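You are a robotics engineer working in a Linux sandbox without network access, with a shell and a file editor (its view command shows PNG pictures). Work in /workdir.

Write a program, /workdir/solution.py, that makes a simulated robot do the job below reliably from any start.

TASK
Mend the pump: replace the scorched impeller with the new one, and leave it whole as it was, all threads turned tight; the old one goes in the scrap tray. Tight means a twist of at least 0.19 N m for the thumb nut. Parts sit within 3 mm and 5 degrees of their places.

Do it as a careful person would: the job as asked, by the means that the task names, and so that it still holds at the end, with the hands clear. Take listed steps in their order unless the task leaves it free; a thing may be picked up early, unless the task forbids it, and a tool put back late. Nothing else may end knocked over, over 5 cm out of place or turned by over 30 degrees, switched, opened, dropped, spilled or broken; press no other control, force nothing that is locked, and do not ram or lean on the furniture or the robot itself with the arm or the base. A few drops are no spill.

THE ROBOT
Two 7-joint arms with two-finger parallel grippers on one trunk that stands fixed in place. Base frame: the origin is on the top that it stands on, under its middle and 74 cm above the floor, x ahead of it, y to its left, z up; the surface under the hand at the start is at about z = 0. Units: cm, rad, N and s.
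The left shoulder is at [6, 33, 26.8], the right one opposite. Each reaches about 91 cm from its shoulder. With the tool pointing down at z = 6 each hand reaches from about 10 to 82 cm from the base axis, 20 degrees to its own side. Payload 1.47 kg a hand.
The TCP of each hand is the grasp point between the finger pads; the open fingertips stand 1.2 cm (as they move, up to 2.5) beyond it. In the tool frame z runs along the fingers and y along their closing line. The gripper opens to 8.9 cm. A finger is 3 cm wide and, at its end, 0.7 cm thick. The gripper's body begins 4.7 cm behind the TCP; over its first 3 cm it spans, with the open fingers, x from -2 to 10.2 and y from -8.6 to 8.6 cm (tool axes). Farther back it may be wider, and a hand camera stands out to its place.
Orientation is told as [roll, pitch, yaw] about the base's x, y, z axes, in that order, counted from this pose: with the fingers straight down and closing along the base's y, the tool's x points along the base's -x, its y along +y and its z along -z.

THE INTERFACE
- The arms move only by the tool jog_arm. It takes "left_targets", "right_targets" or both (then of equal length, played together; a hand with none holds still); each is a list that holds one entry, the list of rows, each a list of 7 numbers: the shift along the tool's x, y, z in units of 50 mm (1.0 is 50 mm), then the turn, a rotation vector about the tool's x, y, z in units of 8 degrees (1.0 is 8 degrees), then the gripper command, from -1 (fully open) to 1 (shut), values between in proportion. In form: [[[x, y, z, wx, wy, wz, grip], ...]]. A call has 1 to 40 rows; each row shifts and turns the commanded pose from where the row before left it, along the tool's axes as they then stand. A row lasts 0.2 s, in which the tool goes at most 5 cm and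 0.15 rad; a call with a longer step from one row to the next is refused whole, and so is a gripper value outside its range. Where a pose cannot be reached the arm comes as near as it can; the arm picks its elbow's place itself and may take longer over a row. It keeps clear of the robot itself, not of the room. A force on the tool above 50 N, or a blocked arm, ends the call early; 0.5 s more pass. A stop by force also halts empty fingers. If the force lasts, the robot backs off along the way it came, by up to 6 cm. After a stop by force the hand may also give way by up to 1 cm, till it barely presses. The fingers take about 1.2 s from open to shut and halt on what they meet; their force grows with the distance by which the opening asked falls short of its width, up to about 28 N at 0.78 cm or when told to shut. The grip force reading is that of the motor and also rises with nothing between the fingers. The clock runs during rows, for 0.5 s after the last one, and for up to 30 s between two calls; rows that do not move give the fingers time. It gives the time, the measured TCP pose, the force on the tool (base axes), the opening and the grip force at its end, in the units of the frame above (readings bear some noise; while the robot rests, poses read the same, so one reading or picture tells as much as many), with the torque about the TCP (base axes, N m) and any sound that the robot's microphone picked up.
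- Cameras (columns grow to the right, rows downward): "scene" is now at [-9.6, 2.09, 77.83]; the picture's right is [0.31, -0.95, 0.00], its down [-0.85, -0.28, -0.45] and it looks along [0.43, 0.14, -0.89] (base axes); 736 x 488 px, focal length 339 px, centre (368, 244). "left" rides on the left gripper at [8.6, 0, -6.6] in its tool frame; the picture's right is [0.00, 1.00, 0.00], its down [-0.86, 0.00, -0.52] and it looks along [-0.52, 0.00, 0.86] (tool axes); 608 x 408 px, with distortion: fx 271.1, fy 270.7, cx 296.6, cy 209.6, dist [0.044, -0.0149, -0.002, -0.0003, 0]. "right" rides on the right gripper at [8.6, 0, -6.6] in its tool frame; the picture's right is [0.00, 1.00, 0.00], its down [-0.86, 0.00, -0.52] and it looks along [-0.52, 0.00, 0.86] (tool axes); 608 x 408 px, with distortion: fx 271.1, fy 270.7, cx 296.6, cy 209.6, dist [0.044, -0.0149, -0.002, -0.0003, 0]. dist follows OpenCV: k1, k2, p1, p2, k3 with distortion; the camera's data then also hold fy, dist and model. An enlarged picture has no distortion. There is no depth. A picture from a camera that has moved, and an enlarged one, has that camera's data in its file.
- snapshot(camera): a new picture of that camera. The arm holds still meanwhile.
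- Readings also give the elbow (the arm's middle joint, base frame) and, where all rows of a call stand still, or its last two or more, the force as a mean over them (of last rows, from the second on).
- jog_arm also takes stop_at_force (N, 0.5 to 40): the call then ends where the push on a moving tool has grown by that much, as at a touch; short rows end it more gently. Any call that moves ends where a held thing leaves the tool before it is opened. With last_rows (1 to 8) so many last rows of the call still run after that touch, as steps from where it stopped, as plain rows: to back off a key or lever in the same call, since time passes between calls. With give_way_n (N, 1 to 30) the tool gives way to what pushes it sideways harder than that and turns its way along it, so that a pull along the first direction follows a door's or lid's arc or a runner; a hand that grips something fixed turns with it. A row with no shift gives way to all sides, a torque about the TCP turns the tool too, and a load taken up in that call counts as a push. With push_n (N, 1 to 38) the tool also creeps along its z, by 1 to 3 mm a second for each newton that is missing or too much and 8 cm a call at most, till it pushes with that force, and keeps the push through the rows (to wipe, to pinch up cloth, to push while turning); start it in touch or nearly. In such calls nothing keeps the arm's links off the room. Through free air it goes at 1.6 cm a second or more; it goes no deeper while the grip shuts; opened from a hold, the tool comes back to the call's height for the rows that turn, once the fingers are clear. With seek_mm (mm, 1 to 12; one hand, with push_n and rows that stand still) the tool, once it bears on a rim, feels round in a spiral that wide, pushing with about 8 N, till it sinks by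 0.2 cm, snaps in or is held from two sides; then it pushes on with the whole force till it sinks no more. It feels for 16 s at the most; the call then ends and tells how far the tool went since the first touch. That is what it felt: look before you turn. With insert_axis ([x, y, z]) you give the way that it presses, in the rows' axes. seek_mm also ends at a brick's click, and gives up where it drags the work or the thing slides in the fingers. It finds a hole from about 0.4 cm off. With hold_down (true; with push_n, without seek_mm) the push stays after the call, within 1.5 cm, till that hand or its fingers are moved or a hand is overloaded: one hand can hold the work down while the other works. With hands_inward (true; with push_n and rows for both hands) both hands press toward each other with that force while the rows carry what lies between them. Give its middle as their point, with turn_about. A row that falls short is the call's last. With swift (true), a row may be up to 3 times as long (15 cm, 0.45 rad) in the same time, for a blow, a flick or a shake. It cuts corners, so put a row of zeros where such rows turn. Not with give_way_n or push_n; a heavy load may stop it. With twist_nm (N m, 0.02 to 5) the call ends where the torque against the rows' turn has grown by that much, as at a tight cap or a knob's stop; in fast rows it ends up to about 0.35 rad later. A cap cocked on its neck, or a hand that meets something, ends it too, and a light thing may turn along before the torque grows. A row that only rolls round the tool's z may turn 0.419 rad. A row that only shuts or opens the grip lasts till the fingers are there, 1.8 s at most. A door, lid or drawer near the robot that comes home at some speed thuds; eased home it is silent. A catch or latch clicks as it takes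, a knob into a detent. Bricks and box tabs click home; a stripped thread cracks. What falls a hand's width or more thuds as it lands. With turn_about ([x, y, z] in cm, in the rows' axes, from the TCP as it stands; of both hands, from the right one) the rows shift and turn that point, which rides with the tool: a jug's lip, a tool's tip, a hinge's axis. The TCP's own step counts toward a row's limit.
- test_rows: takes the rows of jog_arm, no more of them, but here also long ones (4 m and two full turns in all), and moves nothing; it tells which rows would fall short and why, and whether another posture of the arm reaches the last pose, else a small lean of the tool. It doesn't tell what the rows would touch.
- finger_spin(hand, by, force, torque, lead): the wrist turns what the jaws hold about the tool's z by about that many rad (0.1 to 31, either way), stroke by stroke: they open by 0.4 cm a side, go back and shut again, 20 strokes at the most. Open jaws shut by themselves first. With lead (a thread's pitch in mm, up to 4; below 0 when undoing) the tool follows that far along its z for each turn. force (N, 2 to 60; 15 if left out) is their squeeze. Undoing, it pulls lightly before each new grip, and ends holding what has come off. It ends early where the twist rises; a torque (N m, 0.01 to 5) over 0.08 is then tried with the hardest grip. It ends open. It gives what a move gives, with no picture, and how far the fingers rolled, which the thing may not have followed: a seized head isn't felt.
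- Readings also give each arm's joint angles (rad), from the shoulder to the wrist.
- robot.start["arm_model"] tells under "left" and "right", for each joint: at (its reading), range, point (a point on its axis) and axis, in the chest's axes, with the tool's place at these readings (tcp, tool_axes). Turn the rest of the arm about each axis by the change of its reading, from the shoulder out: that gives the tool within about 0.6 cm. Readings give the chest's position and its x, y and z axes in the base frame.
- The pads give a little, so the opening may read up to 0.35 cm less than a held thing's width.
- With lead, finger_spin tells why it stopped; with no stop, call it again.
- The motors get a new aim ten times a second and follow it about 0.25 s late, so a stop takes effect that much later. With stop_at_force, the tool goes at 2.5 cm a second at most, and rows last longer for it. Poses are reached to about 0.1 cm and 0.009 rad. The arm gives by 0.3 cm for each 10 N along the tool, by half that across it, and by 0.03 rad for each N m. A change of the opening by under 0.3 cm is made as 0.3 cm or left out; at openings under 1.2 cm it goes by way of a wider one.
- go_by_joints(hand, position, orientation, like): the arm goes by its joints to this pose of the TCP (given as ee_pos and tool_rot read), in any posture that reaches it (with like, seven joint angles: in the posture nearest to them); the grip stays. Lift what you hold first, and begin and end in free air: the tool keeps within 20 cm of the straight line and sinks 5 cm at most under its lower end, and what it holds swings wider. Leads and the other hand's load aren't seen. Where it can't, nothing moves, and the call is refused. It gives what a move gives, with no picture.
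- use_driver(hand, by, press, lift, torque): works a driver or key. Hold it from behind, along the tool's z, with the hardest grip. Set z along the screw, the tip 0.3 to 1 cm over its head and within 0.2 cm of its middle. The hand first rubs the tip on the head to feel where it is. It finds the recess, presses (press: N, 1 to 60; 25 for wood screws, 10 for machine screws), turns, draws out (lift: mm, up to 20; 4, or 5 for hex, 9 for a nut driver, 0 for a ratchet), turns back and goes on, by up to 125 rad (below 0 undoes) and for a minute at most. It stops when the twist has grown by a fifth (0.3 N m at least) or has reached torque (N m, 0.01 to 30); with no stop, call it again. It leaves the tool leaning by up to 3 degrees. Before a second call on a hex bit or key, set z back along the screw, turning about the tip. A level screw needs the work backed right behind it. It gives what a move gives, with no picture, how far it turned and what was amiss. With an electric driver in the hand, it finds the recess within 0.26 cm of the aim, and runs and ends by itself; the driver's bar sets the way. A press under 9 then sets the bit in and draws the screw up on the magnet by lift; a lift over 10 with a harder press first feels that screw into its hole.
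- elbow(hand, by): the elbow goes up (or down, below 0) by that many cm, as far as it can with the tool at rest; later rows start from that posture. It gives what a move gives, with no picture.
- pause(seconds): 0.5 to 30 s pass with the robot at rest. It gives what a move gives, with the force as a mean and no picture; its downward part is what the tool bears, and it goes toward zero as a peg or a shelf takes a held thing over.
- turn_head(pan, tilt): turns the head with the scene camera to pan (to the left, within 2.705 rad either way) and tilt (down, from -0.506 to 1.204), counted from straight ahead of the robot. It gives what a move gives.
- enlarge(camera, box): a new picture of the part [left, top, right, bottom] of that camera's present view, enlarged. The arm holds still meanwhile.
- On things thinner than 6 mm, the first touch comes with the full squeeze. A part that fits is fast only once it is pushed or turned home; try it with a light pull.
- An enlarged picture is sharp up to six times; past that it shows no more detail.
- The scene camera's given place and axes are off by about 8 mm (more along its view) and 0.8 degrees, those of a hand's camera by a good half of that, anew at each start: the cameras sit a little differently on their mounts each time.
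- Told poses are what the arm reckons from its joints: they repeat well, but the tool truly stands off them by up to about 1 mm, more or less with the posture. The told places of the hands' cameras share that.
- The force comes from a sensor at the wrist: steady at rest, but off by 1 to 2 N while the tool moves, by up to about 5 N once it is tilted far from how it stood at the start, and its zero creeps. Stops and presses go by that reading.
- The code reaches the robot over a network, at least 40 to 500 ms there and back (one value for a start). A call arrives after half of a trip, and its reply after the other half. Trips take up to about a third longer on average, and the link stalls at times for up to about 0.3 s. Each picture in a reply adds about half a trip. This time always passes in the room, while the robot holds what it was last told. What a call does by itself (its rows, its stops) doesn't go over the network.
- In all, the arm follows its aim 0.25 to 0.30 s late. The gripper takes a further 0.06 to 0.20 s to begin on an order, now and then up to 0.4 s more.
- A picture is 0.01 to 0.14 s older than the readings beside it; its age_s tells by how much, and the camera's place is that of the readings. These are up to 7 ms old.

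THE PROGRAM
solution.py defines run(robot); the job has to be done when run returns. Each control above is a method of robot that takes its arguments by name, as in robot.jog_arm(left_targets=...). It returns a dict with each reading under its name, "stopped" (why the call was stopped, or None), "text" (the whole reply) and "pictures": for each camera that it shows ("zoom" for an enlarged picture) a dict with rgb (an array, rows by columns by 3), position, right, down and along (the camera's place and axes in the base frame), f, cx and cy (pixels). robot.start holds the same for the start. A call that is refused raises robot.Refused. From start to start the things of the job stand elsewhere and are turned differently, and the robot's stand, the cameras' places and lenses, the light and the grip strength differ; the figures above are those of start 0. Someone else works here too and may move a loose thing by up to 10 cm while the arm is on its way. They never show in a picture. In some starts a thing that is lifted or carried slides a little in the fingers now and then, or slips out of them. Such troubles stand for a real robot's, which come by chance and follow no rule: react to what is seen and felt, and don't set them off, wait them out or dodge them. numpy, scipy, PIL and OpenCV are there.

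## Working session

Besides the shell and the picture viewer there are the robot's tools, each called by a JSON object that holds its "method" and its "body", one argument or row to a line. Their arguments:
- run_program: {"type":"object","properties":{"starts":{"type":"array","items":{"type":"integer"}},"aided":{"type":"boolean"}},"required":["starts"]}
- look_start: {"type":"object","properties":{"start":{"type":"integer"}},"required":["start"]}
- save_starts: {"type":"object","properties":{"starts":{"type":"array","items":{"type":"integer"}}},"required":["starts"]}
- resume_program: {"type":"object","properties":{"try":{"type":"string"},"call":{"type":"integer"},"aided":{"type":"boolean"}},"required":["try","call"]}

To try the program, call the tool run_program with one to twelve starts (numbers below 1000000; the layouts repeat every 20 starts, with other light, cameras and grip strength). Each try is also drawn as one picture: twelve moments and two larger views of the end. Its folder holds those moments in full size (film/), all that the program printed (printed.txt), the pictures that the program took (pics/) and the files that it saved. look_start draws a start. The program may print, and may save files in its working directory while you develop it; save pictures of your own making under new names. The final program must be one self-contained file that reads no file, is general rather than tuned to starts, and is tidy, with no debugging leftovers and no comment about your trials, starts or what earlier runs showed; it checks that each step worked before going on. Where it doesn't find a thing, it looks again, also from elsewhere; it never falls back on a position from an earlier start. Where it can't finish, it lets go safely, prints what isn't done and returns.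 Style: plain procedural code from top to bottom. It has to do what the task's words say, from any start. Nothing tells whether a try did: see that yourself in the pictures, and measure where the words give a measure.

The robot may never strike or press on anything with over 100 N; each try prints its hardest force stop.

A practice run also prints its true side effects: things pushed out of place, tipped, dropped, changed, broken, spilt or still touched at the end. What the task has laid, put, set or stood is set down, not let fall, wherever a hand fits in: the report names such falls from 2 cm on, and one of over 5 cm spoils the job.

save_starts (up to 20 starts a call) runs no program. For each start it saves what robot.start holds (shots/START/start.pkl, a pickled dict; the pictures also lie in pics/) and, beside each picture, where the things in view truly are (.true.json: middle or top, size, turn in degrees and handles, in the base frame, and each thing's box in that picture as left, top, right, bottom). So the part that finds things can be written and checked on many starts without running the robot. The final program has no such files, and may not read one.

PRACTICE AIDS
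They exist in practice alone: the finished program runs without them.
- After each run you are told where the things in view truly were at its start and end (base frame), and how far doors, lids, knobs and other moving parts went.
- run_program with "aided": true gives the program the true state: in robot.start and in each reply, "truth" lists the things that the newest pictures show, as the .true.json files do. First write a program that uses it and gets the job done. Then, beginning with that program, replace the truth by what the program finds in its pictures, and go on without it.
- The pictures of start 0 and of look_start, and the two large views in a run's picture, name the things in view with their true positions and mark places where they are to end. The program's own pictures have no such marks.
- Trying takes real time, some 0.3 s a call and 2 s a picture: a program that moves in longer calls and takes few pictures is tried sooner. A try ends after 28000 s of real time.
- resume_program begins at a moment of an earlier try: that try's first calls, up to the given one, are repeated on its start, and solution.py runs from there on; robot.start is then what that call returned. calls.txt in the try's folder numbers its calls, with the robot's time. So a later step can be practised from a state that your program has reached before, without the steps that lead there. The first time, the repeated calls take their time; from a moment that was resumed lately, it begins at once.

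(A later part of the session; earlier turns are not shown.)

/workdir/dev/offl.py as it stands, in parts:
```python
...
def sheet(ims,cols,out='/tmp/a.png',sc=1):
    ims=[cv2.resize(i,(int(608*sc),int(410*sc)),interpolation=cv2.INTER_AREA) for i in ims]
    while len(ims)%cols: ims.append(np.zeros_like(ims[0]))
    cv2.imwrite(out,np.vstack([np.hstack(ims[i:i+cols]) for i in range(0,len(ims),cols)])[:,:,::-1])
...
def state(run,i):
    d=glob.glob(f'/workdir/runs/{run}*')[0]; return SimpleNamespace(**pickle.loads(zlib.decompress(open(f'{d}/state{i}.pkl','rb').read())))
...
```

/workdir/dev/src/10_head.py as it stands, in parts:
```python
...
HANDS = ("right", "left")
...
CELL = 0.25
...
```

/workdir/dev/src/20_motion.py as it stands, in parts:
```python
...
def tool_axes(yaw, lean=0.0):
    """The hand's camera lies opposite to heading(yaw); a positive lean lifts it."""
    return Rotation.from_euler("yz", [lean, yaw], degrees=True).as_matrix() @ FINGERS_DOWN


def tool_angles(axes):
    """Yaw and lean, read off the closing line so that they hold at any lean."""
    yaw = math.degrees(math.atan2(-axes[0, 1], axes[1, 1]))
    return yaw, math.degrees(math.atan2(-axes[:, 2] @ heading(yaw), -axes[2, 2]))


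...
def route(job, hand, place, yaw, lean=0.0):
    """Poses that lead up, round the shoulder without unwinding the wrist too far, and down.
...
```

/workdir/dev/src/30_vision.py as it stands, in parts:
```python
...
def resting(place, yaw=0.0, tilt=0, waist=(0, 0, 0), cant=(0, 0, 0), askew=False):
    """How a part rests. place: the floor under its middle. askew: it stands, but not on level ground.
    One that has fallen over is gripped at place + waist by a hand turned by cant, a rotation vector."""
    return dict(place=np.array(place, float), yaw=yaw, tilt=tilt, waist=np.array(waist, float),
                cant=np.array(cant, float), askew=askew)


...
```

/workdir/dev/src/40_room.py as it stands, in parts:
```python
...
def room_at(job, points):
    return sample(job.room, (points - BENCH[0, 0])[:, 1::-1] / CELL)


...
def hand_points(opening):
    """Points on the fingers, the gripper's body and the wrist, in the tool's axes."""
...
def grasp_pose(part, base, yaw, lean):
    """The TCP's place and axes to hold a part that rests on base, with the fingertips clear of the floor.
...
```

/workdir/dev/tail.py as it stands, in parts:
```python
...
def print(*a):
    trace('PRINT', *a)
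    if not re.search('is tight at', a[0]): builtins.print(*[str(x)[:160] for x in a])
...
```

{"method": "run_program", "body": {
  "starts": [500,501,503,504,505,513,518,201,304,509]
}}

```text
start 500: the program ran to its end; ended at 1096 s after 602 calls; force stops 0; side effects: none; picture: runs/039_start500/film.png
truly, at the start (base frame, cm): new impeller middle [24.5, 10.9, 1.8], turned -118.0 degrees; thrust bush middle [18.5, 3.0, 10.8], turned -90.0 degrees; pump cover middle [19.6, 2.6, 11.4], turned -90.0 degrees; thumb nut middle [23.7, 3.0, 11.3], turned -90.0 degrees; thumb nut middle [16.3, 7.7, 11.3], turned -90.0 degrees; thumb nut middle [15.5, -1.3, 11.3], turned -90.0 degrees; scrap top [25.6, 27.4, 0.4], turned -99.0 degrees; pump leaflet middle [51.0, 6.3, 13.3], turned -81.0 degrees; scrap tray middle [25.6, 27.4, 1.3], turned -99.0 degrees
truly, at the end (base frame, cm): new impeller middle [18.5, 3.0, 8.4], turned 12.0 degrees; thrust bush middle [18.5, 3.0, 10.8], turned -124.0 degrees; pump cover middle [19.7, 2.5, 11.4], turned -90.0 degrees; thumb nut middle [23.7, 3.0, 11.3], turned 161.0 degrees; thumb nut middle [16.3, 7.7, 11.3], turned -49.0 degrees; thumb nut middle [15.5, -1.3, 11.3], turned 152.0 degrees; scorched impeller middle [25.9, 27.3, 2.2], turned -89.0 degrees; scrap top [25.6, 27.5, 0.4], turned -99.0 degrees; tool box lid middle [55.4, -46.0, 16.7], turned to -0.0 degrees (shut 0.0, open 105.0); tool box middle [55.5, -46.0, 6.2], turned -88.0 degrees; chiller plate middle [25.5, -51.4, 1.5], turned 0.0 degrees
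truly, parts that move: tool box lid turns from 0 (shut) to 105 (open) degrees: -0 at the start, -0 to -0 on the way, -0 at the end
The new impeller has slipped out of the hand.
The pump is mended and the old impeller lies in the scrap tray.

start 501: the program ran to its end; ended at 893 s after 505 calls; force stops 0; side effects: none; picture: runs/039_start501/film.png
truly, at the start (base frame, cm): new impeller middle [15.2, 11.1, 1.8], turned 125.0 degrees; thrust bush middle [23.5, 8.0, 10.8], turned -90.0 degrees; pump cover middle [24.6, 7.6, 11.4], turned -90.0 degrees; thumb nut middle [28.7, 8.0, 11.3], turned -90.0 degrees; thumb nut middle [21.3, 12.7, 11.3], turned -90.0 degrees; thumb nut middle [20.5, 3.7, 11.3], turned -90.0 degrees; scorched impeller middle [23.5, 8.0, 8.4], turned -90.0 degrees; scrap top [32.5, 25.7, 0.4], turned 125.0 degrees; copper elbow middle [41.5, 55.0, 1.4], turned 130.0 degrees; masking tape middle [61.0, 47.0, 1.3], turned -65.0 degrees; scrap tray middle [32.5, 25.7, 1.3], turned 125.0 degrees; pump leaflet middle [62.5, 5.7, 13.3], turned -89.0 degrees
truly, at the end (base frame, cm): pump cover middle [24.6, 7.6, 11.4], turned -90.0 degrees; thumb nut middle [28.7, 8.0, 11.3], turned 140.0 degrees; thumb nut middle [21.3, 12.7, 11.3], turned -104.0 degrees; thumb nut middle [20.5, 3.7, 11.3], turned -152.0 degrees; scorched impeller middle [32.6, 25.6, 2.2], turned -90.0 degrees; scrap top [32.5, 25.7, 0.4], turned 125.0 degrees; tool box lid middle [60.4, -41.0, 16.7], turned to -0.0 degrees (shut 0.0, open 105.0); tool box middle [60.5, -41.0, 6.2], turned -88.0 degrees; chiller plate middle [30.5, -46.4, 1.5], turned 0.0 degrees; chiller plate middle [30.5, -54.6, 1.5], turned 0.0 degrees
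truly, parts that move: tool box lid turns from 0 (shut) to 105 (open) degrees: -0 at the start, -0 to -0 on the way, -0 at the end
The pump is mended and the old impeller lies in the scrap tray.

start 503: the program ran to its end; ended at 986 s after 517 calls; force stops 0; side effects: none; picture: runs/039_start503/film.png
truly, at the start (base frame, cm): new impeller middle [12.8, -3.8, 1.8], turned -109.0 degrees; pump cover middle [29.6, 7.6, 11.4], turned -90.0 degrees; thumb nut middle [33.7, 8.0, 11.3], turned -90.0 degrees; thumb nut middle [26.3, 12.7, 11.3], turned -90.0 degrees; thumb nut middle [25.5, 3.7, 11.3], turned -90.0 degrees; scrap top [20.7, 33.6, 0.4], turned -105.0 degrees; pump leaflet middle [54.4, 4.0, 13.3], turned -95.0 degrees; scrap tray middle [20.7, 33.6, 1.3], turned -105.0 degrees
truly, at the end (base frame, cm): pump cover middle [29.6, 7.5, 11.4], turned -90.0 degrees; thumb nut middle [33.7, 8.0, 11.3], turned 146.0 degrees; thumb nut middle [26.3, 12.7, 11.3], turned -29.0 degrees; thumb nut middle [25.5, 3.7, 11.3], turned -88.0 degrees; scorched impeller middle [21.1, 33.6, 2.2], turned -133.0 degrees; scrap top [20.7, 33.6, 0.4], turned -105.0 degrees; tool box lid middle [65.4, -41.0, 16.7], turned to -0.0 degrees (shut 0.0, open 105.0); chiller plate middle [35.5, -46.4, 1.5], turned 0.0 degrees; tool box middle [65.5, -41.0, 6.2], turned -88.0 degrees; chiller plate middle [35.5, -54.6, 1.5], turned 0.0 degrees
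truly, parts that move: tool box lid turns from 0 (shut) to 105 (open) degrees: -0 at the start, -0 to -0 on the way, -0 at the end
The pump is mended and the old impeller lies in the scrap tray.

start 504: the program ran to its end; ended at 1090 s after 618 calls; force stops 0; side effects: none; picture: runs/039_start504/film.png
truly, at the start (base frame, cm): new impeller middle [23.8, 3.8, 1.8], turned 110.0 degrees; thrust bush middle [23.5, 23.0, 10.8], turned -90.0 degrees; pump cover middle [24.6, 22.6, 11.4], turned -90.0 degrees; thumb nut middle [28.7, 23.0, 11.3], turned -90.0 degrees; thumb nut middle [21.3, 27.7, 11.3], turned -90.0 degrees; thumb nut middle [20.5, 18.7, 11.3], turned -90.0 degrees; scrap top [22.1, 46.8, 0.4], turned -115.0 degrees; pump leaflet middle [48.8, 25.9, 13.3], turned -84.0 degrees; scrap tray middle [22.1, 46.8, 1.3], turned -115.0 degrees
truly, at the end (base frame, cm): new impeller middle [23.5, 23.0, 8.4], turned 118.0 degrees; thrust bush middle [23.5, 23.0, 10.8], turned 151.0 degrees; pump cover middle [24.6, 22.6, 11.4], turned -90.0 degrees; thumb nut middle [28.7, 23.0, 11.3], turned -161.0 degrees; thumb nut middle [21.3, 27.7, 11.3], turned 24.0 degrees; thumb nut middle [20.5, 18.7, 11.3], turned 180.0 degrees; scorched impeller middle [24.1, 47.9, 2.2], turned -161.0 degrees; scrap top [22.1, 46.8, 0.4], turned -115.0 degrees; tool box lid middle [60.4, -26.0, 16.7], turned to -0.0 degrees (shut 0.0, open 105.0); chiller plate middle [30.5, -31.4, 1.5], turned 0.0 degrees; chiller plate middle [30.5, -39.6, 1.5], turned 0.0 degrees; tool box middle [60.5, -26.0, 6.2], turned -88.0 degrees; plate rest middle [30.5, -43.7, 0.6], turned -90.0 degrees
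truly, parts that move: tool box lid turns from 0 (shut) to 105 (open) degrees: -0 at the start, -0 to -0 on the way, -0 at the end
The pump is mended and the old impeller lies in the scrap tray.

start 505: the program ran to its end; ended at 1182 s after 599 calls; force stops 0; side effects: none; picture: runs/039_start505/film.png
truly, at the start (base frame, cm): new impeller middle [35.5, -6.3, 1.8], turned -60.0 degrees; thrust bush middle [23.5, 23.0, 10.8], turned -90.0 degrees; pump cover middle [24.6, 22.5, 11.4], turned -90.0 degrees; thumb nut middle [28.7, 23.0, 11.3], turned -90.0 degrees; thumb nut middle [21.3, 27.7, 11.3], turned -90.0 degrees; thumb nut middle [20.5, 18.7, 11.3], turned -90.0 degrees; scrap top [21.6, 48.6, 0.4], turned -108.0 degrees; pump leaflet middle [55.1, 19.9, 13.3], turned -104.0 degrees; tool box lid middle [60.4, -26.0, 16.7], turned to -0.0 degrees (shut 0.0, open 105.0); scrap tray middle [21.6, 48.6, 1.3], turned -108.0 degrees
truly, at the end (base frame, cm): new impeller middle [23.5, 23.0, 8.4], turned -30.0 degrees; thrust bush middle [23.5, 23.0, 10.8], turned -46.0 degrees; pump cover middle [24.5, 22.5, 11.4], turned -90.0 degrees; thumb nut middle [28.7, 23.0, 11.3], turned -61.0 degrees; thumb nut middle [21.3, 27.7, 11.3], turned 86.0 degrees; thumb nut middle [20.5, 18.7, 11.3], turned -137.0 degrees; scorched impeller middle [22.0, 47.8, 2.2], turned -17.0 degrees; scrap top [21.6, 48.6, 0.4], turned -108.0 degrees; tool box lid middle [60.4, -26.0, 16.7], turned to -0.0 degrees (shut 0.0, open 105.0); chiller plate middle [30.5, -31.4, 1.5], turned 0.0 degrees; chiller plate middle [30.5, -39.6, 1.5], turned 0.0 degrees; tool box middle [60.5, -26.0, 6.2], turned -88.0 degrees; plate rest middle [30.5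, -43.7, 0.6], turned -90.0 degrees
truly, parts that move: tool box lid turns from 0 (shut) to 105 (open) degrees: -0 at the start, -0 to -0 on the way, -0 at the end
The pump is mended and the old impeller lies in the scrap tray.

start 513: the program ran to its end; ended at 1050 s after 578 calls; force stops 0; side effects: none; picture: runs/039_start513/film.png
truly, at the start (base frame, cm): new impeller middle [3.3, 10.2, 1.8], turned -73.0 degrees; pump cover middle [19.6, 7.6, 11.4], turned -90.0 degrees; thumb nut middle [23.7, 8.0, 11.3], turned -90.0 degrees; thumb nut middle [16.3, 12.7, 11.3], turned -90.0 degrees; thumb nut middle [15.5, 3.7, 11.3], turned -90.0 degrees; pump leaflet middle [53.7, 10.0, 13.3], turned -79.0 degrees; copper elbow middle [36.5, 55.0, 1.4], turned 130.0 degrees; masking tape middle [56.0, 47.0, 1.3], turned -65.0 degrees; scrap tray middle [26.2, 37.8, 1.3], turned -65.0 degrees
truly, at the end (base frame, cm): pump cover middle [19.6, 7.6, 11.4], turned -90.0 degrees; thumb nut middle [23.7, 8.0, 11.3], turned -119.0 degrees; thumb nut middle [16.3, 12.7, 11.3], turned 112.0 degrees; thumb nut middle [15.5, 3.7, 11.3], turned -140.0 degrees; scorched impeller middle [25.5, 36.4, 2.2], turned -134.0 degrees; scrap top [26.2, 37.8, 0.4], turned -65.0 degrees; tool box lid middle [55.4, -41.0, 16.7], turned to -0.0 degrees (shut 0.0, open 105.0); tool box middle [55.5, -41.0, 6.2], turned -88.0 degrees; chiller plate middle [25.5, -46.4, 1.5], turned 0.0 degrees
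truly, parts that move: tool box lid turns from 0 (shut) to 105 (open) degrees: -0 at the start, -0 to -0 on the way, -0 at the end
The cover has slipped out of the hand.
The pump is mended and the old impeller lies in the scrap tray.

start 518: the program ran to its end; ended at 1032 s after 530 calls; force stops 0; side effects: none; picture: runs/039_start518/film.png
truly, at the start (base frame, cm): new impeller middle [20.3, 34.0, 1.8], turned -36.0 degrees; thrust bush middle [28.5, 18.0, 10.8], turned -90.0 degrees; pump cover middle [29.6, 17.6, 11.4], turned -90.0 degrees; thumb nut middle [33.7, 18.0, 11.3], turned -90.0 degrees; thumb nut middle [26.3, 22.7, 11.3], turned -90.0 degrees; thumb nut middle [25.5, 13.7, 11.3], turned -90.0 degrees; pump leaflet middle [57.4, 14.3, 13.3], turned -95.0 degrees; scrap tray middle [20.6, 52.5, 1.3], turned -78.0 degrees; copper elbow middle [46.5, 65.0, 1.4], turned 130.0 degrees
truly, at the end (base frame, cm): new impeller middle [28.5, 18.0, 8.4], turned -48.0 degrees; pump cover middle [29.6, 17.6, 11.4], turned -90.0 degrees; thumb nut middle [33.7, 18.0, 11.3], turned -177.0 degrees; thumb nut middle [26.3, 22.7, 11.3], turned 77.0 degrees; thumb nut middle [25.5, 13.7, 11.3], turned -147.0 degrees; tool box lid middle [65.4, -31.0, 16.7], turned to -0.0 degrees (shut 0.0, open 105.0); chiller plate middle [35.5, -36.4, 1.5], turned 0.0 degrees; chiller plate middle [35.5, -44.6, 1.5], turned 0.0 degrees; plate rest middle [35.5, -48.7, 0.6], turned -90.0 degrees; tool box middle [65.5, -31.0, 6.2], turned -88.0 degrees
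truly, parts that move: tool box lid turns from 0 (shut) to 105 (open) degrees: -0 at the start, -0 to -0 on the way, -0 at the end
The pump is mended and the old impeller lies in the scrap tray.

start 201: the program ran to its end; ended at 1016 s after 563 calls; force stops 0; side effects: none; picture: runs/039_start201/film.png
truly, at the start (base frame, cm): new impeller middle [15.2, 11.1, 1.8], turned 125.0 degrees; pump cover middle [24.6, 7.5, 11.4], turned -90.0 degrees; thumb nut middle [28.7, 8.0, 11.3], turned -90.0 degrees; thumb nut middle [21.3, 12.7, 11.3], turned -90.0 degrees; thumb nut middle [20.5, 3.7, 11.3], turned -90.0 degrees; scrap top [32.5, 25.7, 0.4], turned 125.0 degrees; pump leaflet middle [62.5, 5.7, 13.3], turned -89.0 degrees; scrap tray middle [32.5, 25.7, 1.3], turned 125.0 degrees; outlet fitting middle [5.5, 59.0, 1.4], turned -3.0 degrees
truly, at the end (base frame, cm): pump cover middle [24.7, 7.6, 11.4], turned -90.0 degrees; thumb nut middle [28.7, 8.0, 11.3], turned -140.0 degrees; thumb nut middle [21.3, 12.7, 11.3], turned 104.0 degrees; thumb nut middle [20.5, 3.7, 11.3], turned -102.0 degrees; scorched impeller middle [32.4, 25.4, 2.2], turned -61.0 degrees; scrap top [32.5, 25.7, 0.4], turned 125.0 degrees; tool box lid middle [60.4, -41.0, 16.7], turned to -0.0 degrees (shut 0.0, open 105.0); tool box middle [60.5, -41.0, 6.2], turned -88.0 degrees; chiller plate middle [30.5, -46.4, 1.5], turned 0.0 degrees; chiller plate middle [30.5, -54.6, 1.5], turned 0.0 degrees
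truly, parts that move: tool box lid turns from 0 (shut) to 105 (open) degrees: -0 at the start, -0 to -0 on the way, -0 at the end
The cover has slipped out of the hand.
The pump is mended and the old impeller lies in the scrap tray.

start 304: the program ran to its end; ended at 1591 s after 812 calls; force stops 1, the hardest at 70 N; side effects: none; picture: runs/039_start304/film.png
truly, at the start (base frame, cm): new impeller middle [23.8, 3.8, 1.8], turned 110.0 degrees; thrust bush middle [23.5, 23.0, 10.8], turned -90.0 degrees; pump cover middle [24.6, 22.5, 11.4], turned -90.0 degrees; thumb nut middle [28.7, 23.0, 11.3], turned -90.0 degrees; thumb nut middle [21.3, 27.7, 11.3], turned -90.0 degrees; thumb nut middle [20.5, 18.7, 11.3], turned -90.0 degrees; scrap top [22.1, 46.8, 0.4], turned -115.0 degrees; pump leaflet middle [48.8, 25.9, 13.3], turned -84.0 degrees; tool box lid middle [60.4, -26.0, 16.7], turned to -0.0 degrees (shut 0.0, open 105.0); scrap tray middle [22.1, 46.8, 1.3], turned -115.0 degrees
truly, at the end (base frame, cm): new impeller middle [23.5, 23.0, 8.4], turned 20.0 degrees; thrust bush middle [23.5, 23.0, 10.8], turned 153.0 degrees; pump cover middle [24.6, 22.6, 11.4], turned -90.0 degrees; thumb nut middle [28.7, 23.0, 11.3], turned -1.0 degrees; thumb nut middle [21.3, 27.7, 11.3], turned 9.0 degrees; thumb nut middle [20.5, 18.7, 11.3], turned -178.0 degrees; scorched impeller middle [21.5, 46.3, 2.2], turned -3.0 degrees; scrap top [22.1, 46.8, 0.4], turned -115.0 degrees; tool box lid middle [60.7, -25.9, 16.7], turned to -0.0 degrees (shut 0.0, open 105.0); chiller plate middle [30.5, -31.4, 1.5], turned 0.0 degrees; chiller plate middle [30.5, -39.6, 1.5], turned 0.0 degrees; tool box middle [60.8, -25.9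, 6.2], turned -89.0 degrees; plate rest middle [30.5, -43.7, 0.6], turned -90.0 degrees
truly, parts that move: tool box lid turns from 0 (shut) to 105 (open) degrees: -0 at the start, -0 to -0 on the way, -0 at the end
The old impeller has slipped out of the hand.
The old impeller has slipped out of the hand.
The new impeller has slipped out of the hand.
The third thumb nut has slipped out of the hand.
The pump is mended and the old impeller lies in the scrap tray.

start 509: the program ran to its end; ended at 1319 s after 651 calls; force stops 0; side effects: none; picture: runs/039_start509/film.png
truly, at the start (base frame, cm): new impeller middle [36.7, -4.7, 1.8], turned 89.0 degrees; thrust bush middle [28.5, 8.0, 10.8], turned -90.0 degrees; pump cover middle [29.6, 7.6, 11.4], turned -90.0 degrees; thumb nut middle [33.7, 8.0, 11.3], turned -90.0 degrees; thumb nut middle [26.3, 12.7, 11.3], turned -90.0 degrees; thumb nut middle [25.5, 3.7, 11.3], turned -90.0 degrees; scrap top [33.2, 43.9, 0.4], turned -95.0 degrees; outlet fitting middle [10.5, 59.0, 1.4], turned -3.0 degrees; pump leaflet middle [54.1, 12.3, 13.3], turned -91.0 degrees; copper elbow middle [46.5, 55.0, 1.4], turned 130.0 degrees
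truly, at the end (base frame, cm): pump cover middle [29.6, 7.6, 11.4], turned -89.0 degrees; thumb nut middle [33.7, 8.0, 11.3], turned -148.0 degrees; thumb nut middle [26.3, 12.7, 11.3], turned 99.0 degrees; thumb nut middle [25.5, 3.7, 11.3], turned 153.0 degrees; scorched impeller middle [33.2, 43.2, 2.2], turned -92.0 degrees; scrap top [33.2, 43.9, 0.4], turned -95.0 degrees; tool box lid middle [65.4, -41.0, 16.7], turned to -0.0 degrees (shut 0.0, open 105.0); chiller plate middle [35.5, -46.4, 1.5], turned 0.0 degrees; tool box middle [65.5, -41.0, 6.2], turned -88.0 degrees; chiller plate middle [35.5, -54.6, 1.5], turned 0.0 degrees
truly, parts that move: tool box lid turns from 0 (shut) to 105 (open) degrees: -0 at the start, -0 to -0 on the way, -0 at the end
The cover has slipped out of the hand.
The cover has slipped out of the hand.
The pump is mended and the old impeller lies in the scrap tray.
```

```bash
cd /workdir; dev/L 039_start304 170 | sed -n '/===== 6/,/===== 13/p' | grep -v -E '\] (hold|down) ' | head -120
```

```text
[268 467s] ===== 6 lay the old impeller in the scrap tray tests 58
[281 495s] sight old impeller [23.51 22.94 6.55 0. ] 0.78 0.89
[284 502s] grip old impeller None 4.88
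[285 504s] STOP stopped in row 7 (right hand): the held thing left the tool; the commanded pose is now the measured one
[285 504s] SLIP at [23.74 22.95 13.8 ] width 1.52
[285 504s] PRINT The old impeller has slipped out of the hand.
[290 508s] sight old impeller [23.56 22.92 6.55 -0. ] 0.75 0.9
[290 508s] FOUND old impeller pump [23.58 22.97 6.55] 0
[290 508s] ===== 6 lay the old impeller in the scrap tray tests 63
[293 511s] sight old impeller [23.55 22.96 6.55 0. ] 0.75 0.93
[296 517s] grip old impeller None 4.85
[302 533s] set down old impeller -0.0 2.36
[305 536s] sight old impeller [39.7 -7.69 0. 0. ] 0.91 0.99
[305 536s] sight old impeller down [39.72 -7.69 -0. 0. ] 0.54 1.0
[312 558s] sight old impeller [39.2 -7.84 0.42 0. ] 0.86 1.0
[312 558s] sight old impeller down [39.78 -7.5 -1.58 -0. ] 0.51 1.0
[314 562s] approach left -5.89 0 0 4.21
[315 562s] sight old impeller [39.45 -7.57 0.02 -0. ] 0.88 1.0
[315 562s] sight old impeller down [39.44 -7.56 0.07 -0. ] 0.49 0.97
[318 569s] grip old impeller None 4.85
[322 575s] STOP stopped in row 10 (left hand): the held thing left the tool; the commanded pose is now the measured one
[322 575s] TEXT heard: thud
[322 575s] SLIP at [43.79 3.61 34.7 ] width 0.8
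[322 575s] PRINT The old impeller has slipped out of the hand.
[327 581s] sight old impeller [45.19 1.56 0.48 0. ] 0.04 0.0
[327 581s] sight old impeller down [44.42 1.54 0.16 0. ] 0.06 0.0
[327 581s] shape 0.78 None
[331 584s] sight old impeller [44.32 -4.14 -0.03 -0. ] 0.39 0.9
[331 584s] sight old impeller down [43.87 -4.69 -0.81 -0. ] 0.33 0.76
[331 584s] shape 0.88 (73, 95, array([44.27, -4.21, 0. ]))
[331 584s] FOUND old impeller bench [44.27 -4.21 0. ] 73
[331 584s] ===== 6 lay the old impeller in the scrap tray tests 70
[334 586s] sight old impeller [45.62 -3.95 -0.43 0. ] 0.41 0.61
[334 586s] sight old impeller down [44.79 -4.76 0.79 0. ] 0.35 0.56
[334 586s] shape 0.89 (73, 95, array([44.23, -4.11, 0. ]))
[336 592s] approach left 95 0 73 2.99
[339 599s] grip old impeller None 5.0
[346 619s] set down old impeller -0.8 0.49
[354 642s] sight old impeller [33.11 57.61 0.02 -0. ] 0.91 0.94
[354 642s] sight old impeller down [32.88 57.93 -1.16 -0. ] 0.46 0.93
[356 646s] approach left 72.23 0 0 4.96
[357 646s] sight old impeller [32.91 57.67 0.1 0. ] 0.9 0.93
[357 646s] sight old impeller down [33.04 58.07 -0.52 0. ] 0.44 0.99
[360 653s] grip old impeller None 5.0
[365 660s] tray left (array([22.07, 46.44, 0.4 ]), (159.90509380867192), 0) [21.96 46.63 0. ] 1.0
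[368 668s] set down old impeller 0.02 2.44
[372 673s] ===== 7 fit the new impeller tests 76
[377 688s] sight new impeller [23.78 3.79 0. -0. ] 0.92 1.0
[377 688s] sight new impeller down [23.79 3.79 -0. -0. ] 0.49 1.0
[379 691s] approach right 364.21 0 0 4.15
[380 691s] sight new impeller [23.82 3.75 0. 0. ] 0.86 1.0
[380 691s] sight new impeller down [23.83 3.75 -0. 0. ] 0.49 1.0
[383 698s] grip new impeller None 5.0
[387 702s] STOP stopped in row 4 (right hand): the held thing left the tool; the commanded pose is now the measured one
[387 702s] TEXT heard: thud
[387 702s] SLIP at [24.31 8.43 18.74] width 1.65
[387 702s] PRINT The new impeller has slipped out of the hand.
[392 707s] sight new impeller [25.73 8.35 0. 0. ] 0.13 0.0
[392 707s] sight new impeller down [24.48 8.91 -0. 0. ] 0.12 0.0
[392 707s] shape 0.78 None
[396 710s] sight new impeller [34.17 -2.4 0. 0. ] 0.29 1.0
[396 710s] sight new impeller down [34.13 -1.76 0. 0. ] 0.56 0.93
[396 710s] shape 0.97 (180, 0, array([34.72, -2.63, 0. ]))
[396 710s] FOUND new impeller bench [34.13 -1.76 0. ] 180
[396 710s] ===== 7 fit the new impeller tests 81
[399 712s] sight new impeller [34.14 -2.55 -0. -0. ] 0.22 0.97
[399 712s] sight new impeller down [34.14 -1.77 -0. -0. ] 0.58 0.94
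[399 712s] shape 0.98 (180, 0, array([34.71, -2.65, 0. ]))
[401 715s] approach right 362.99 0 180 2.32
[404 722s] grip new impeller None 5.05
[411 744s] set down new impeller -0.86 0.82
[418 758s] sight new impeller [ 38.67 -16.16 0. -0. ] 0.44 1.0
[418 758s] sight new impeller down [ 38.67 -16.16 0. 0. ] 0.9 1.0
[420 763s] approach right 207.27 0 180 4.39
[423 769s] grip new impeller None 5.0
[430 788s] set down new impeller -0.61 1.25
[437 807s] sight new impeller [ 6.57 11.94 0. -0. ] 0.33 0.72
[437 807s] sight new impeller down [ 6.6 11.99 0. 0. ] 0.39 0.72
[437 807s] shape 0.93 (73, 160, array([ 6.68, 12.53, 0. ]))
[439 816s] approach right 160 0 73 2.96
[442 822s] grip new impeller None 4.95
[449 840s] set down new impeller -0.49 0.64
[456 854s] sight new impeller [ 43.01 -15.02 0. -0. ] 0.98 1.0
[456 854s] sight new impeller down [ 43.01 -15.03 0. 0. ] 0.53 1.0
[458 859s] approach right 340.92 0 0 5.08
[459 859s] sight new impeller [ 42.97 -15.01 0. -0. ] 0.88 1.0
[459 859s] sight new impeller down [ 42.99 -15.02 0. 0. ] 0.5 1.0
[462 866s] grip new impeller None 5.0
[471 889s] seek 0.5 [-0.08 -0. 0.03] [-0.4 -1.2 1. ]
[475 894s] sight new impeller [23.52 22.99 6.55 -0. ] 0.79 1.0
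[475 894s] ===== 8 fit the thrust bush tests 93
[478 897s] sight thrust bush [32.07 7.56 0. 0. ] 0.92 0.89
[480 902s] approach right 297.27 0 0 3.66
[481 902s] sight thrust bush [32.08 7.6 -0. -0. ] 0.93 0.93
[484 908s] grip thrust bush None 1.8
[496 927s] sight thrust bush [23.56 22.99 10.28 0. ] 0.71 0.6
[496 927s] ===== 9 fit the cover tests 96
[499 931s] sight cover [ 24.98 -13.5 0. -26.58] 0.91 0.6
[502 934s] approach right 285.78 0 0 6.49
[503 934s] sight cover [ 25.01 -13.47 0. -26.59] 0.86 0.5
[506 941s] grip cover None 2.92
[514 965s] seek 0.5 [-0.54 0.19 0.3 ] [-0.3 -0.5 -0.9]
[520 982s] seek 0.5 [0.12 0.05 0.28] [-0.3 -0.7 -0.6]
[524 986s] sight cover [23.68 23.14 9. 15.34] 0.87 0.47
[527 988s] sight cover [23.68 23.16 9. 15.33] 0.87 0.53
[529 990s] approach right 312.52 0 0 0.8
[532 996s] grip cover None 2.88
[539 1015s] set down cover 0.06 2.64
[542 1018s] sight cover [ 25.15 -13.35 0. -11.31] 0.88 0.49
[545 1020s] sight cover [ 25.14 -13.36 0. -11.22] 0.91 0.62
[548 1024s] approach right 285.73 0 0 6.35
[549 1024s] sight cover [ 25.17 -13.35 0. -11.31] 0.85 0.49
[552 1030s] grip cover None 2.88
[563 1051s] sight cover [23.59 22.99 9. -1.1 ] 0.66 0.44
[563 1051s] ===== 10 run the first nut down tests 105
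[566 1055s] sight first nut [15.58 5.69 0. 0. ] 0.67 1.0
[566 1055s] sight first nut down [15.83 5.18 0. -0. ] 0.42 0.85
[566 1055s] shape 0.94 (0, 0, array([15.56, 5.7 , 0. ]))
[568 1058s] approach right 301.09 0 0 4.25
[569 1058s] sight first nut [15.57 5.74 -0. 0. ] 0.77 1.0
```

```bash
cd /workdir; grep -n -E 'STOP|TEXT' runs/039_start304/log.txt | cut -c1-260; dev/L 039_start304 170 | sed -n '/===== 12/,/===== 13/p' | grep -v -E '\] (hold|down) ' | head -60
```

```text
65:[285 504s] STOP stopped in row 7 (right hand): the held thing left the tool; the commanded pose is now the measured one
82:[322 575s] STOP stopped in row 10 (left hand): the held thing left the tool; the commanded pose is now the measured one
83:[322 575s] TEXT heard: thud
115:[387 702s] STOP stopped in row 4 (right hand): the held thing left the tool; the commanded pose is now the measured one
116:[387 702s] TEXT heard: thud
237:[673 1306s] STOP stopped in row 24 (right hand): the force on the tool passed its limit at 70 N (the readings are from after the stop); the commanded pose is now the measured one
246:[704 1363s] STOP stopped in row 7 (right hand): the held thing left the tool; the commanded pose is now the measured one
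247:[704 1363s] TEXT heard: thud
[662 1286s] ===== 12 run the third nut down tests 109
[665 1288s] sight third nut [34.03 -1.55 -0. -0. ] 0.23 0.0
[665 1288s] sight third nut down [31.85 -4.06 -0. 0. ] 0.15 0.0
[665 1288s] shape 0.78 None
[669 1291s] sight third nut [35.6 -4.02 -0. 0. ] 0.46 0.78
[669 1291s] sight third nut down [37.55 -5.54 0. -0. ] 0.47 0.21
[669 1291s] shape 0.82 (90, 150, array([37.49, -4.43, 0. ]))
[673 1306s] STOP stopped in row 24 (right hand): the force on the tool passed its limit at 70 N (the readings are from after the stop); the commanded pose is now the meas
[675 1310s] approach right 150 0 90 6.67
[678 1316s] grip third nut None 2.45
[687 1335s] set down third nut -1.66 0.64
[692 1340s] sight third nut [20.99 3.79 -0. -0. ] 0.56 1.0
[692 1340s] sight third nut down [20.86 3.78 -0. -0. ] 0.51 0.99
[692 1340s] shape 0.9 (90, 175, array([20.61, 3.89, 0. ]))
[696 1351s] approach right 175 -25 90 4.15
[699 1358s] grip third nut None 2.48
[704 1363s] STOP stopped in row 7 (right hand): the held thing left the tool; the commanded pose is now the measured one
[704 1363s] TEXT heard: thud
[704 1363s] SLIP at [23.09 3.67 19.53] width 0.0
[704 1363s] PRINT The third nut has slipped out of the hand.
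[709 1368s] sight third nut [23.24 5.32 0. -0. ] 0.62 0.9
[709 1368s] sight third nut down [22.87 4.67 0. -0. ] 0.58 0.92
[709 1368s] shape 0.87 (90, 140, array([22.5 , 4.86, 0. ]))
[709 1368s] FOUND third nut bench [22.5 4.86 0. ] 90
[709 1368s] ===== 12 run the third nut down tests 119
[712 1370s] sight third nut [22.2 5.07 -0. -0. ] 0.54 0.76
[712 1370s] sight third nut down [24.16 4.46 -0. -0. ] 0.47 0.12
[712 1370s] shape 0.9 (90, 140, array([22.5 , 4.89, 0. ]))
[716 1381s] approach right 140 -25 90 5.76
[719 1387s] grip third nut None 2.48
[726 1406s] set down third nut -0.45 0.96
[733 1419s] sight third nut [16.57 5.15 -0. -0. ] 0.75 1.0
[733 1419s] sight third nut down [17.08 5.04 0. -0. ] 0.46 0.86
[735 1422s] approach right 344.52 0 0 4.33
[736 1422s] sight third nut [16.56 5.15 -0. -0. ] 0.73 1.0
[736 1422s] sight third nut down [15.18 5.55 -0. 0. ] 0.49 0.79
[739 1429s] grip third nut None 2.55
[747 1448s] seek 0.5 [-0.11 -0.09 -0.16] [-0.4 0.6 0.8]
[776 1529s] snug True 0.12
[776 1529s] ===== 13 tighten the first nut tests 124
```

```bash
cd /workdir/runs/039_start304; sed -n '666,678p' calls.txt | cut -c1-420; ls film | head -20; ls pics | sed -n '1,400p' | awk -F_ '$1>=660 && $1<=680' | head
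```

```text
666 1289.0 s enlarge
667 1289.4 s test_rows
668 1290.8 s jog_arm
669 1291.0 s enlarge
670 1295.0 s jog_arm
671 1299.7 s go_by_joints
672 1300.0 s test_rows
673 1305.7 s jog_arm
674 1306.0 s test_rows
675 1309.8 s jog_arm
676 1310.7 s jog_arm
677 1313.9 s jog_arm
678 1315.7 s jog_arm
00_0s.png
01_51s.png
02_98s.png
03_142s.png
04_227s.png
05_354s.png
06_553s.png
07_724s.png
08_897s.png
09_1051s.png
10_1295s.png
11_1591s.png
```

```bash
cd /workdir/dev; cat offl.py; cat > /tmp/t.py <<'E'
exec(open('/workdir/dev/offl.py').read())
job = state('039_start304', 12)
nut = job.nuts[2]
vars(nut).update(resting([37.49,-4.43,0],150,90,[0,0,1.2]))
job.aim['right'] = np.array([42.,-33,38]), tool_axes(-90)
job.now['right_joint angles']=[0.0, -0.35, 0.0, 2.0, 0.0, 1.45, -1.57]
job.now['right_width']=5.3
place, axes = grasp_pose(nut, nut.place, 150, -25)
poses = route(job,'right',place-6*axes[:,2],150,-25)
for i,(p,a) in enumerate(poses):
    pts = p + hand_points(5) @ a.T
    k = pts[:,0].argmax()
    print(i, p, np.round(tool_angles(a)), 'maxx', pts[k], 'room', room_at(job,pts)[pts[:,2]<27.5].min() if (pts[:,2]<27.5).any() else None)
E
python /tmp/t.py
```

```text
import sys,glob,json,types,pickle,time,numpy as np,cv2
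src=''.join(open(f).read() for f in sorted(glob.glob('/workdir/dev/src/*.py')))
exec(compile(src,'main','exec'))
def ld(f,camera):
    d=json.load(open(f[:-4]+'.json')); d['rgb']=cv2.imread(f)[:,:,::-1].copy(); v=make_view(camera,d); v.file=f; return v
def newjob(): return SimpleNamespace(mount={c:np.zeros(6) for c in ('scene','left','right')},wood={})
def truths(s):
    T={}
    for f in glob.glob(f'/workdir/shots/{s%20}/**/*.true.json',recursive=True):
        j=json.load(open(f))
        for t in (j if isinstance(j,list) else j.get('things',j.get('truth',[]))): T[t['name']]=t
    return T
def draw(v,px,col=(0,255,0),im=None):
    im=v.rgb.astype(np.uint8).copy() if im is None else im
    for u,w in px.reshape(-1,2):
        if abs(u)<5000 and abs(w)<5000: cv2.circle(im,(int(round(u*16)),int(round(w*16))),10,col,-1,cv2.LINE_AA,4)
    return im
def sheet(ims,cols,out='/tmp/a.png',sc=1):
    ims=[cv2.resize(i,(int(608*sc),int(410*sc)),interpolation=cv2.INTER_AREA) for i in ims]
    while len(ims)%cols: ims.append(np.zeros_like(ims[0]))
    cv2.imwrite(out,np.vstack([np.hstack(ims[i:i+cols]) for i in range(0,len(ims),cols)])[:,:,::-1])
import zlib
def state(run,i):
    d=glob.glob(f'/workdir/runs/{run}*')[0]; return SimpleNamespace(**pickle.loads(zlib.decompress(open(f'{d}/state{i}.pkl','rb').read())))
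def pic(run,n,camera='right'): return ld(glob.glob(f'/workdir/runs/{run}*/pics/{n:03d}_zoom.png')[0],camera)
def trace(*a): print(*a)
np.set_printoptions(precision=2,suppress=True,linewidth=200)
sys.path.insert(0,'/workdir/dev'); from pics import files
def at(run,c,camera='right'): return ld(files(run)[c],camera)
0 [ 42. -33.  38.] [-90.   0.] maxx [ 50.6 -36.   45. ] room None
1 [ 42.45 -31.49  38.  ] [-97.  -2.] maxx [ 51.39 -29.45  44.92] room None
2 [ 42.84 -29.95  37.06] [-105.   -3.] maxx [ 52.02 -28.91  43.89] room None
3 [ 43.15 -28.37  36.12] [-112.   -5.] maxx [ 52.46 -28.37  42.86] room None
4 [ 43.41 -26.76  35.19] [-120.   -6.] maxx [ 52.73 -27.81  41.82] room None
5 [ 43.59 -25.12  34.5 ] [-127.   -8.] maxx [ 52.86 -17.95  42.03] room None
6 [ 43.69 -23.45  34.5 ] [-135.   -9.] maxx [ 53.97 -17.42  41.72] room None
7 [ 43.73 -21.76  34.5 ] [-142.  -11.] maxx [ 54.85 -17.01  41.4 ] room None
8 [ 43.69 -20.06  34.5 ] [-150.  -12.] maxx [ 55.5  -16.7   41.08] room None
9 [ 43.57 -18.33  34.5 ] [-157.  -14.] maxx [ 55.88 -16.48  40.75] room None
10 [ 43.37 -16.6   34.5 ] [-165.  -16.] maxx [ 55.98 -16.33  40.42] room None
11 [ 43.09 -14.86  34.5 ] [-172.  -17.] maxx [ 55.78 -16.21  40.08] room None
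12 [ 42.73 -13.11  34.5 ] [-180.  -19.] maxx [ 55.28 -10.11  39.74] room None
13 [ 42.29 -11.36  34.5 ] [172. -20.] maxx [55.64 -9.59 59.54] room None
14 [41.77 -9.62 34.5 ] [165. -22.] maxx [55.89 -9.78 59.18] room None
15 [41.16 -7.88 34.5 ] [158. -23.] maxx [ 55.76 -10.14  58.8 ] room None
16 [40.47 -6.15 34.5 ] [150. -25.] maxx [ 55.22 -10.62  58.4 ] room None
17 [40.47 -6.15  8.59] [150. -25.] maxx [ 55.22 -10.62  32.48] room -1.5574656
```

View /workdir/runs/039_start304/film/10_1295s.png

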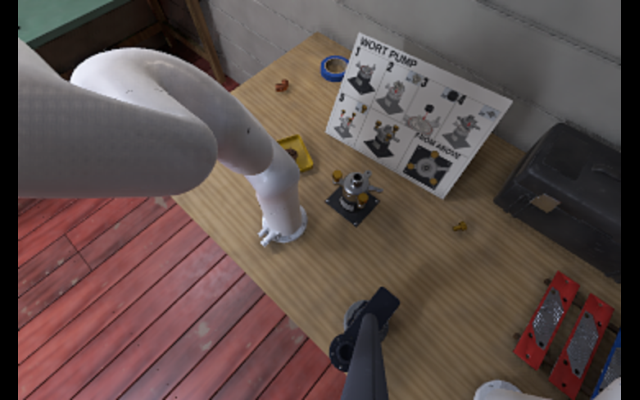

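```bash
cd /workdir/dev; cat > /tmp/t.py <<'E'
exec(open('/workdir/dev/offl.py').read())
ims=[]
for r,i in (('039_start304',1),('039_start304',12),('039_start513',1),('039_start513',12),('039_start503',1),('039_start503',12),('039_start500',1),('039_start518',12),('039_start509',12)):
    job = state(r,i)
    im = np.zeros(job.room.shape+(3,),np.uint8)
    im[job.room>0]=(200,180,120); im[(job.room<=0)]=(120,120,120); im[job.room<-2]=(40,40,40)
    def c(p): return (int((p[1]+35)/CELL), int((p[0]+10)/CELL))
    for p in job.parts:
        if p.place is not None: cv2.circle(im,c(p.place),int(p.kind.radius/CELL),(255,0,0),1)
    if job.tray.place is not None: cv2.circle(im,c(job.tray.place),22,(255,255,0),1)
    for h in HANDS: cv2.circle(im,c(job.shoulder[h]),5,(0,255,0),-1)
    ims.append(im[::-1,::-1])
sheet(ims,3,sc=0.8)
E
python /tmp/t.py
```

```text
(no output)
```

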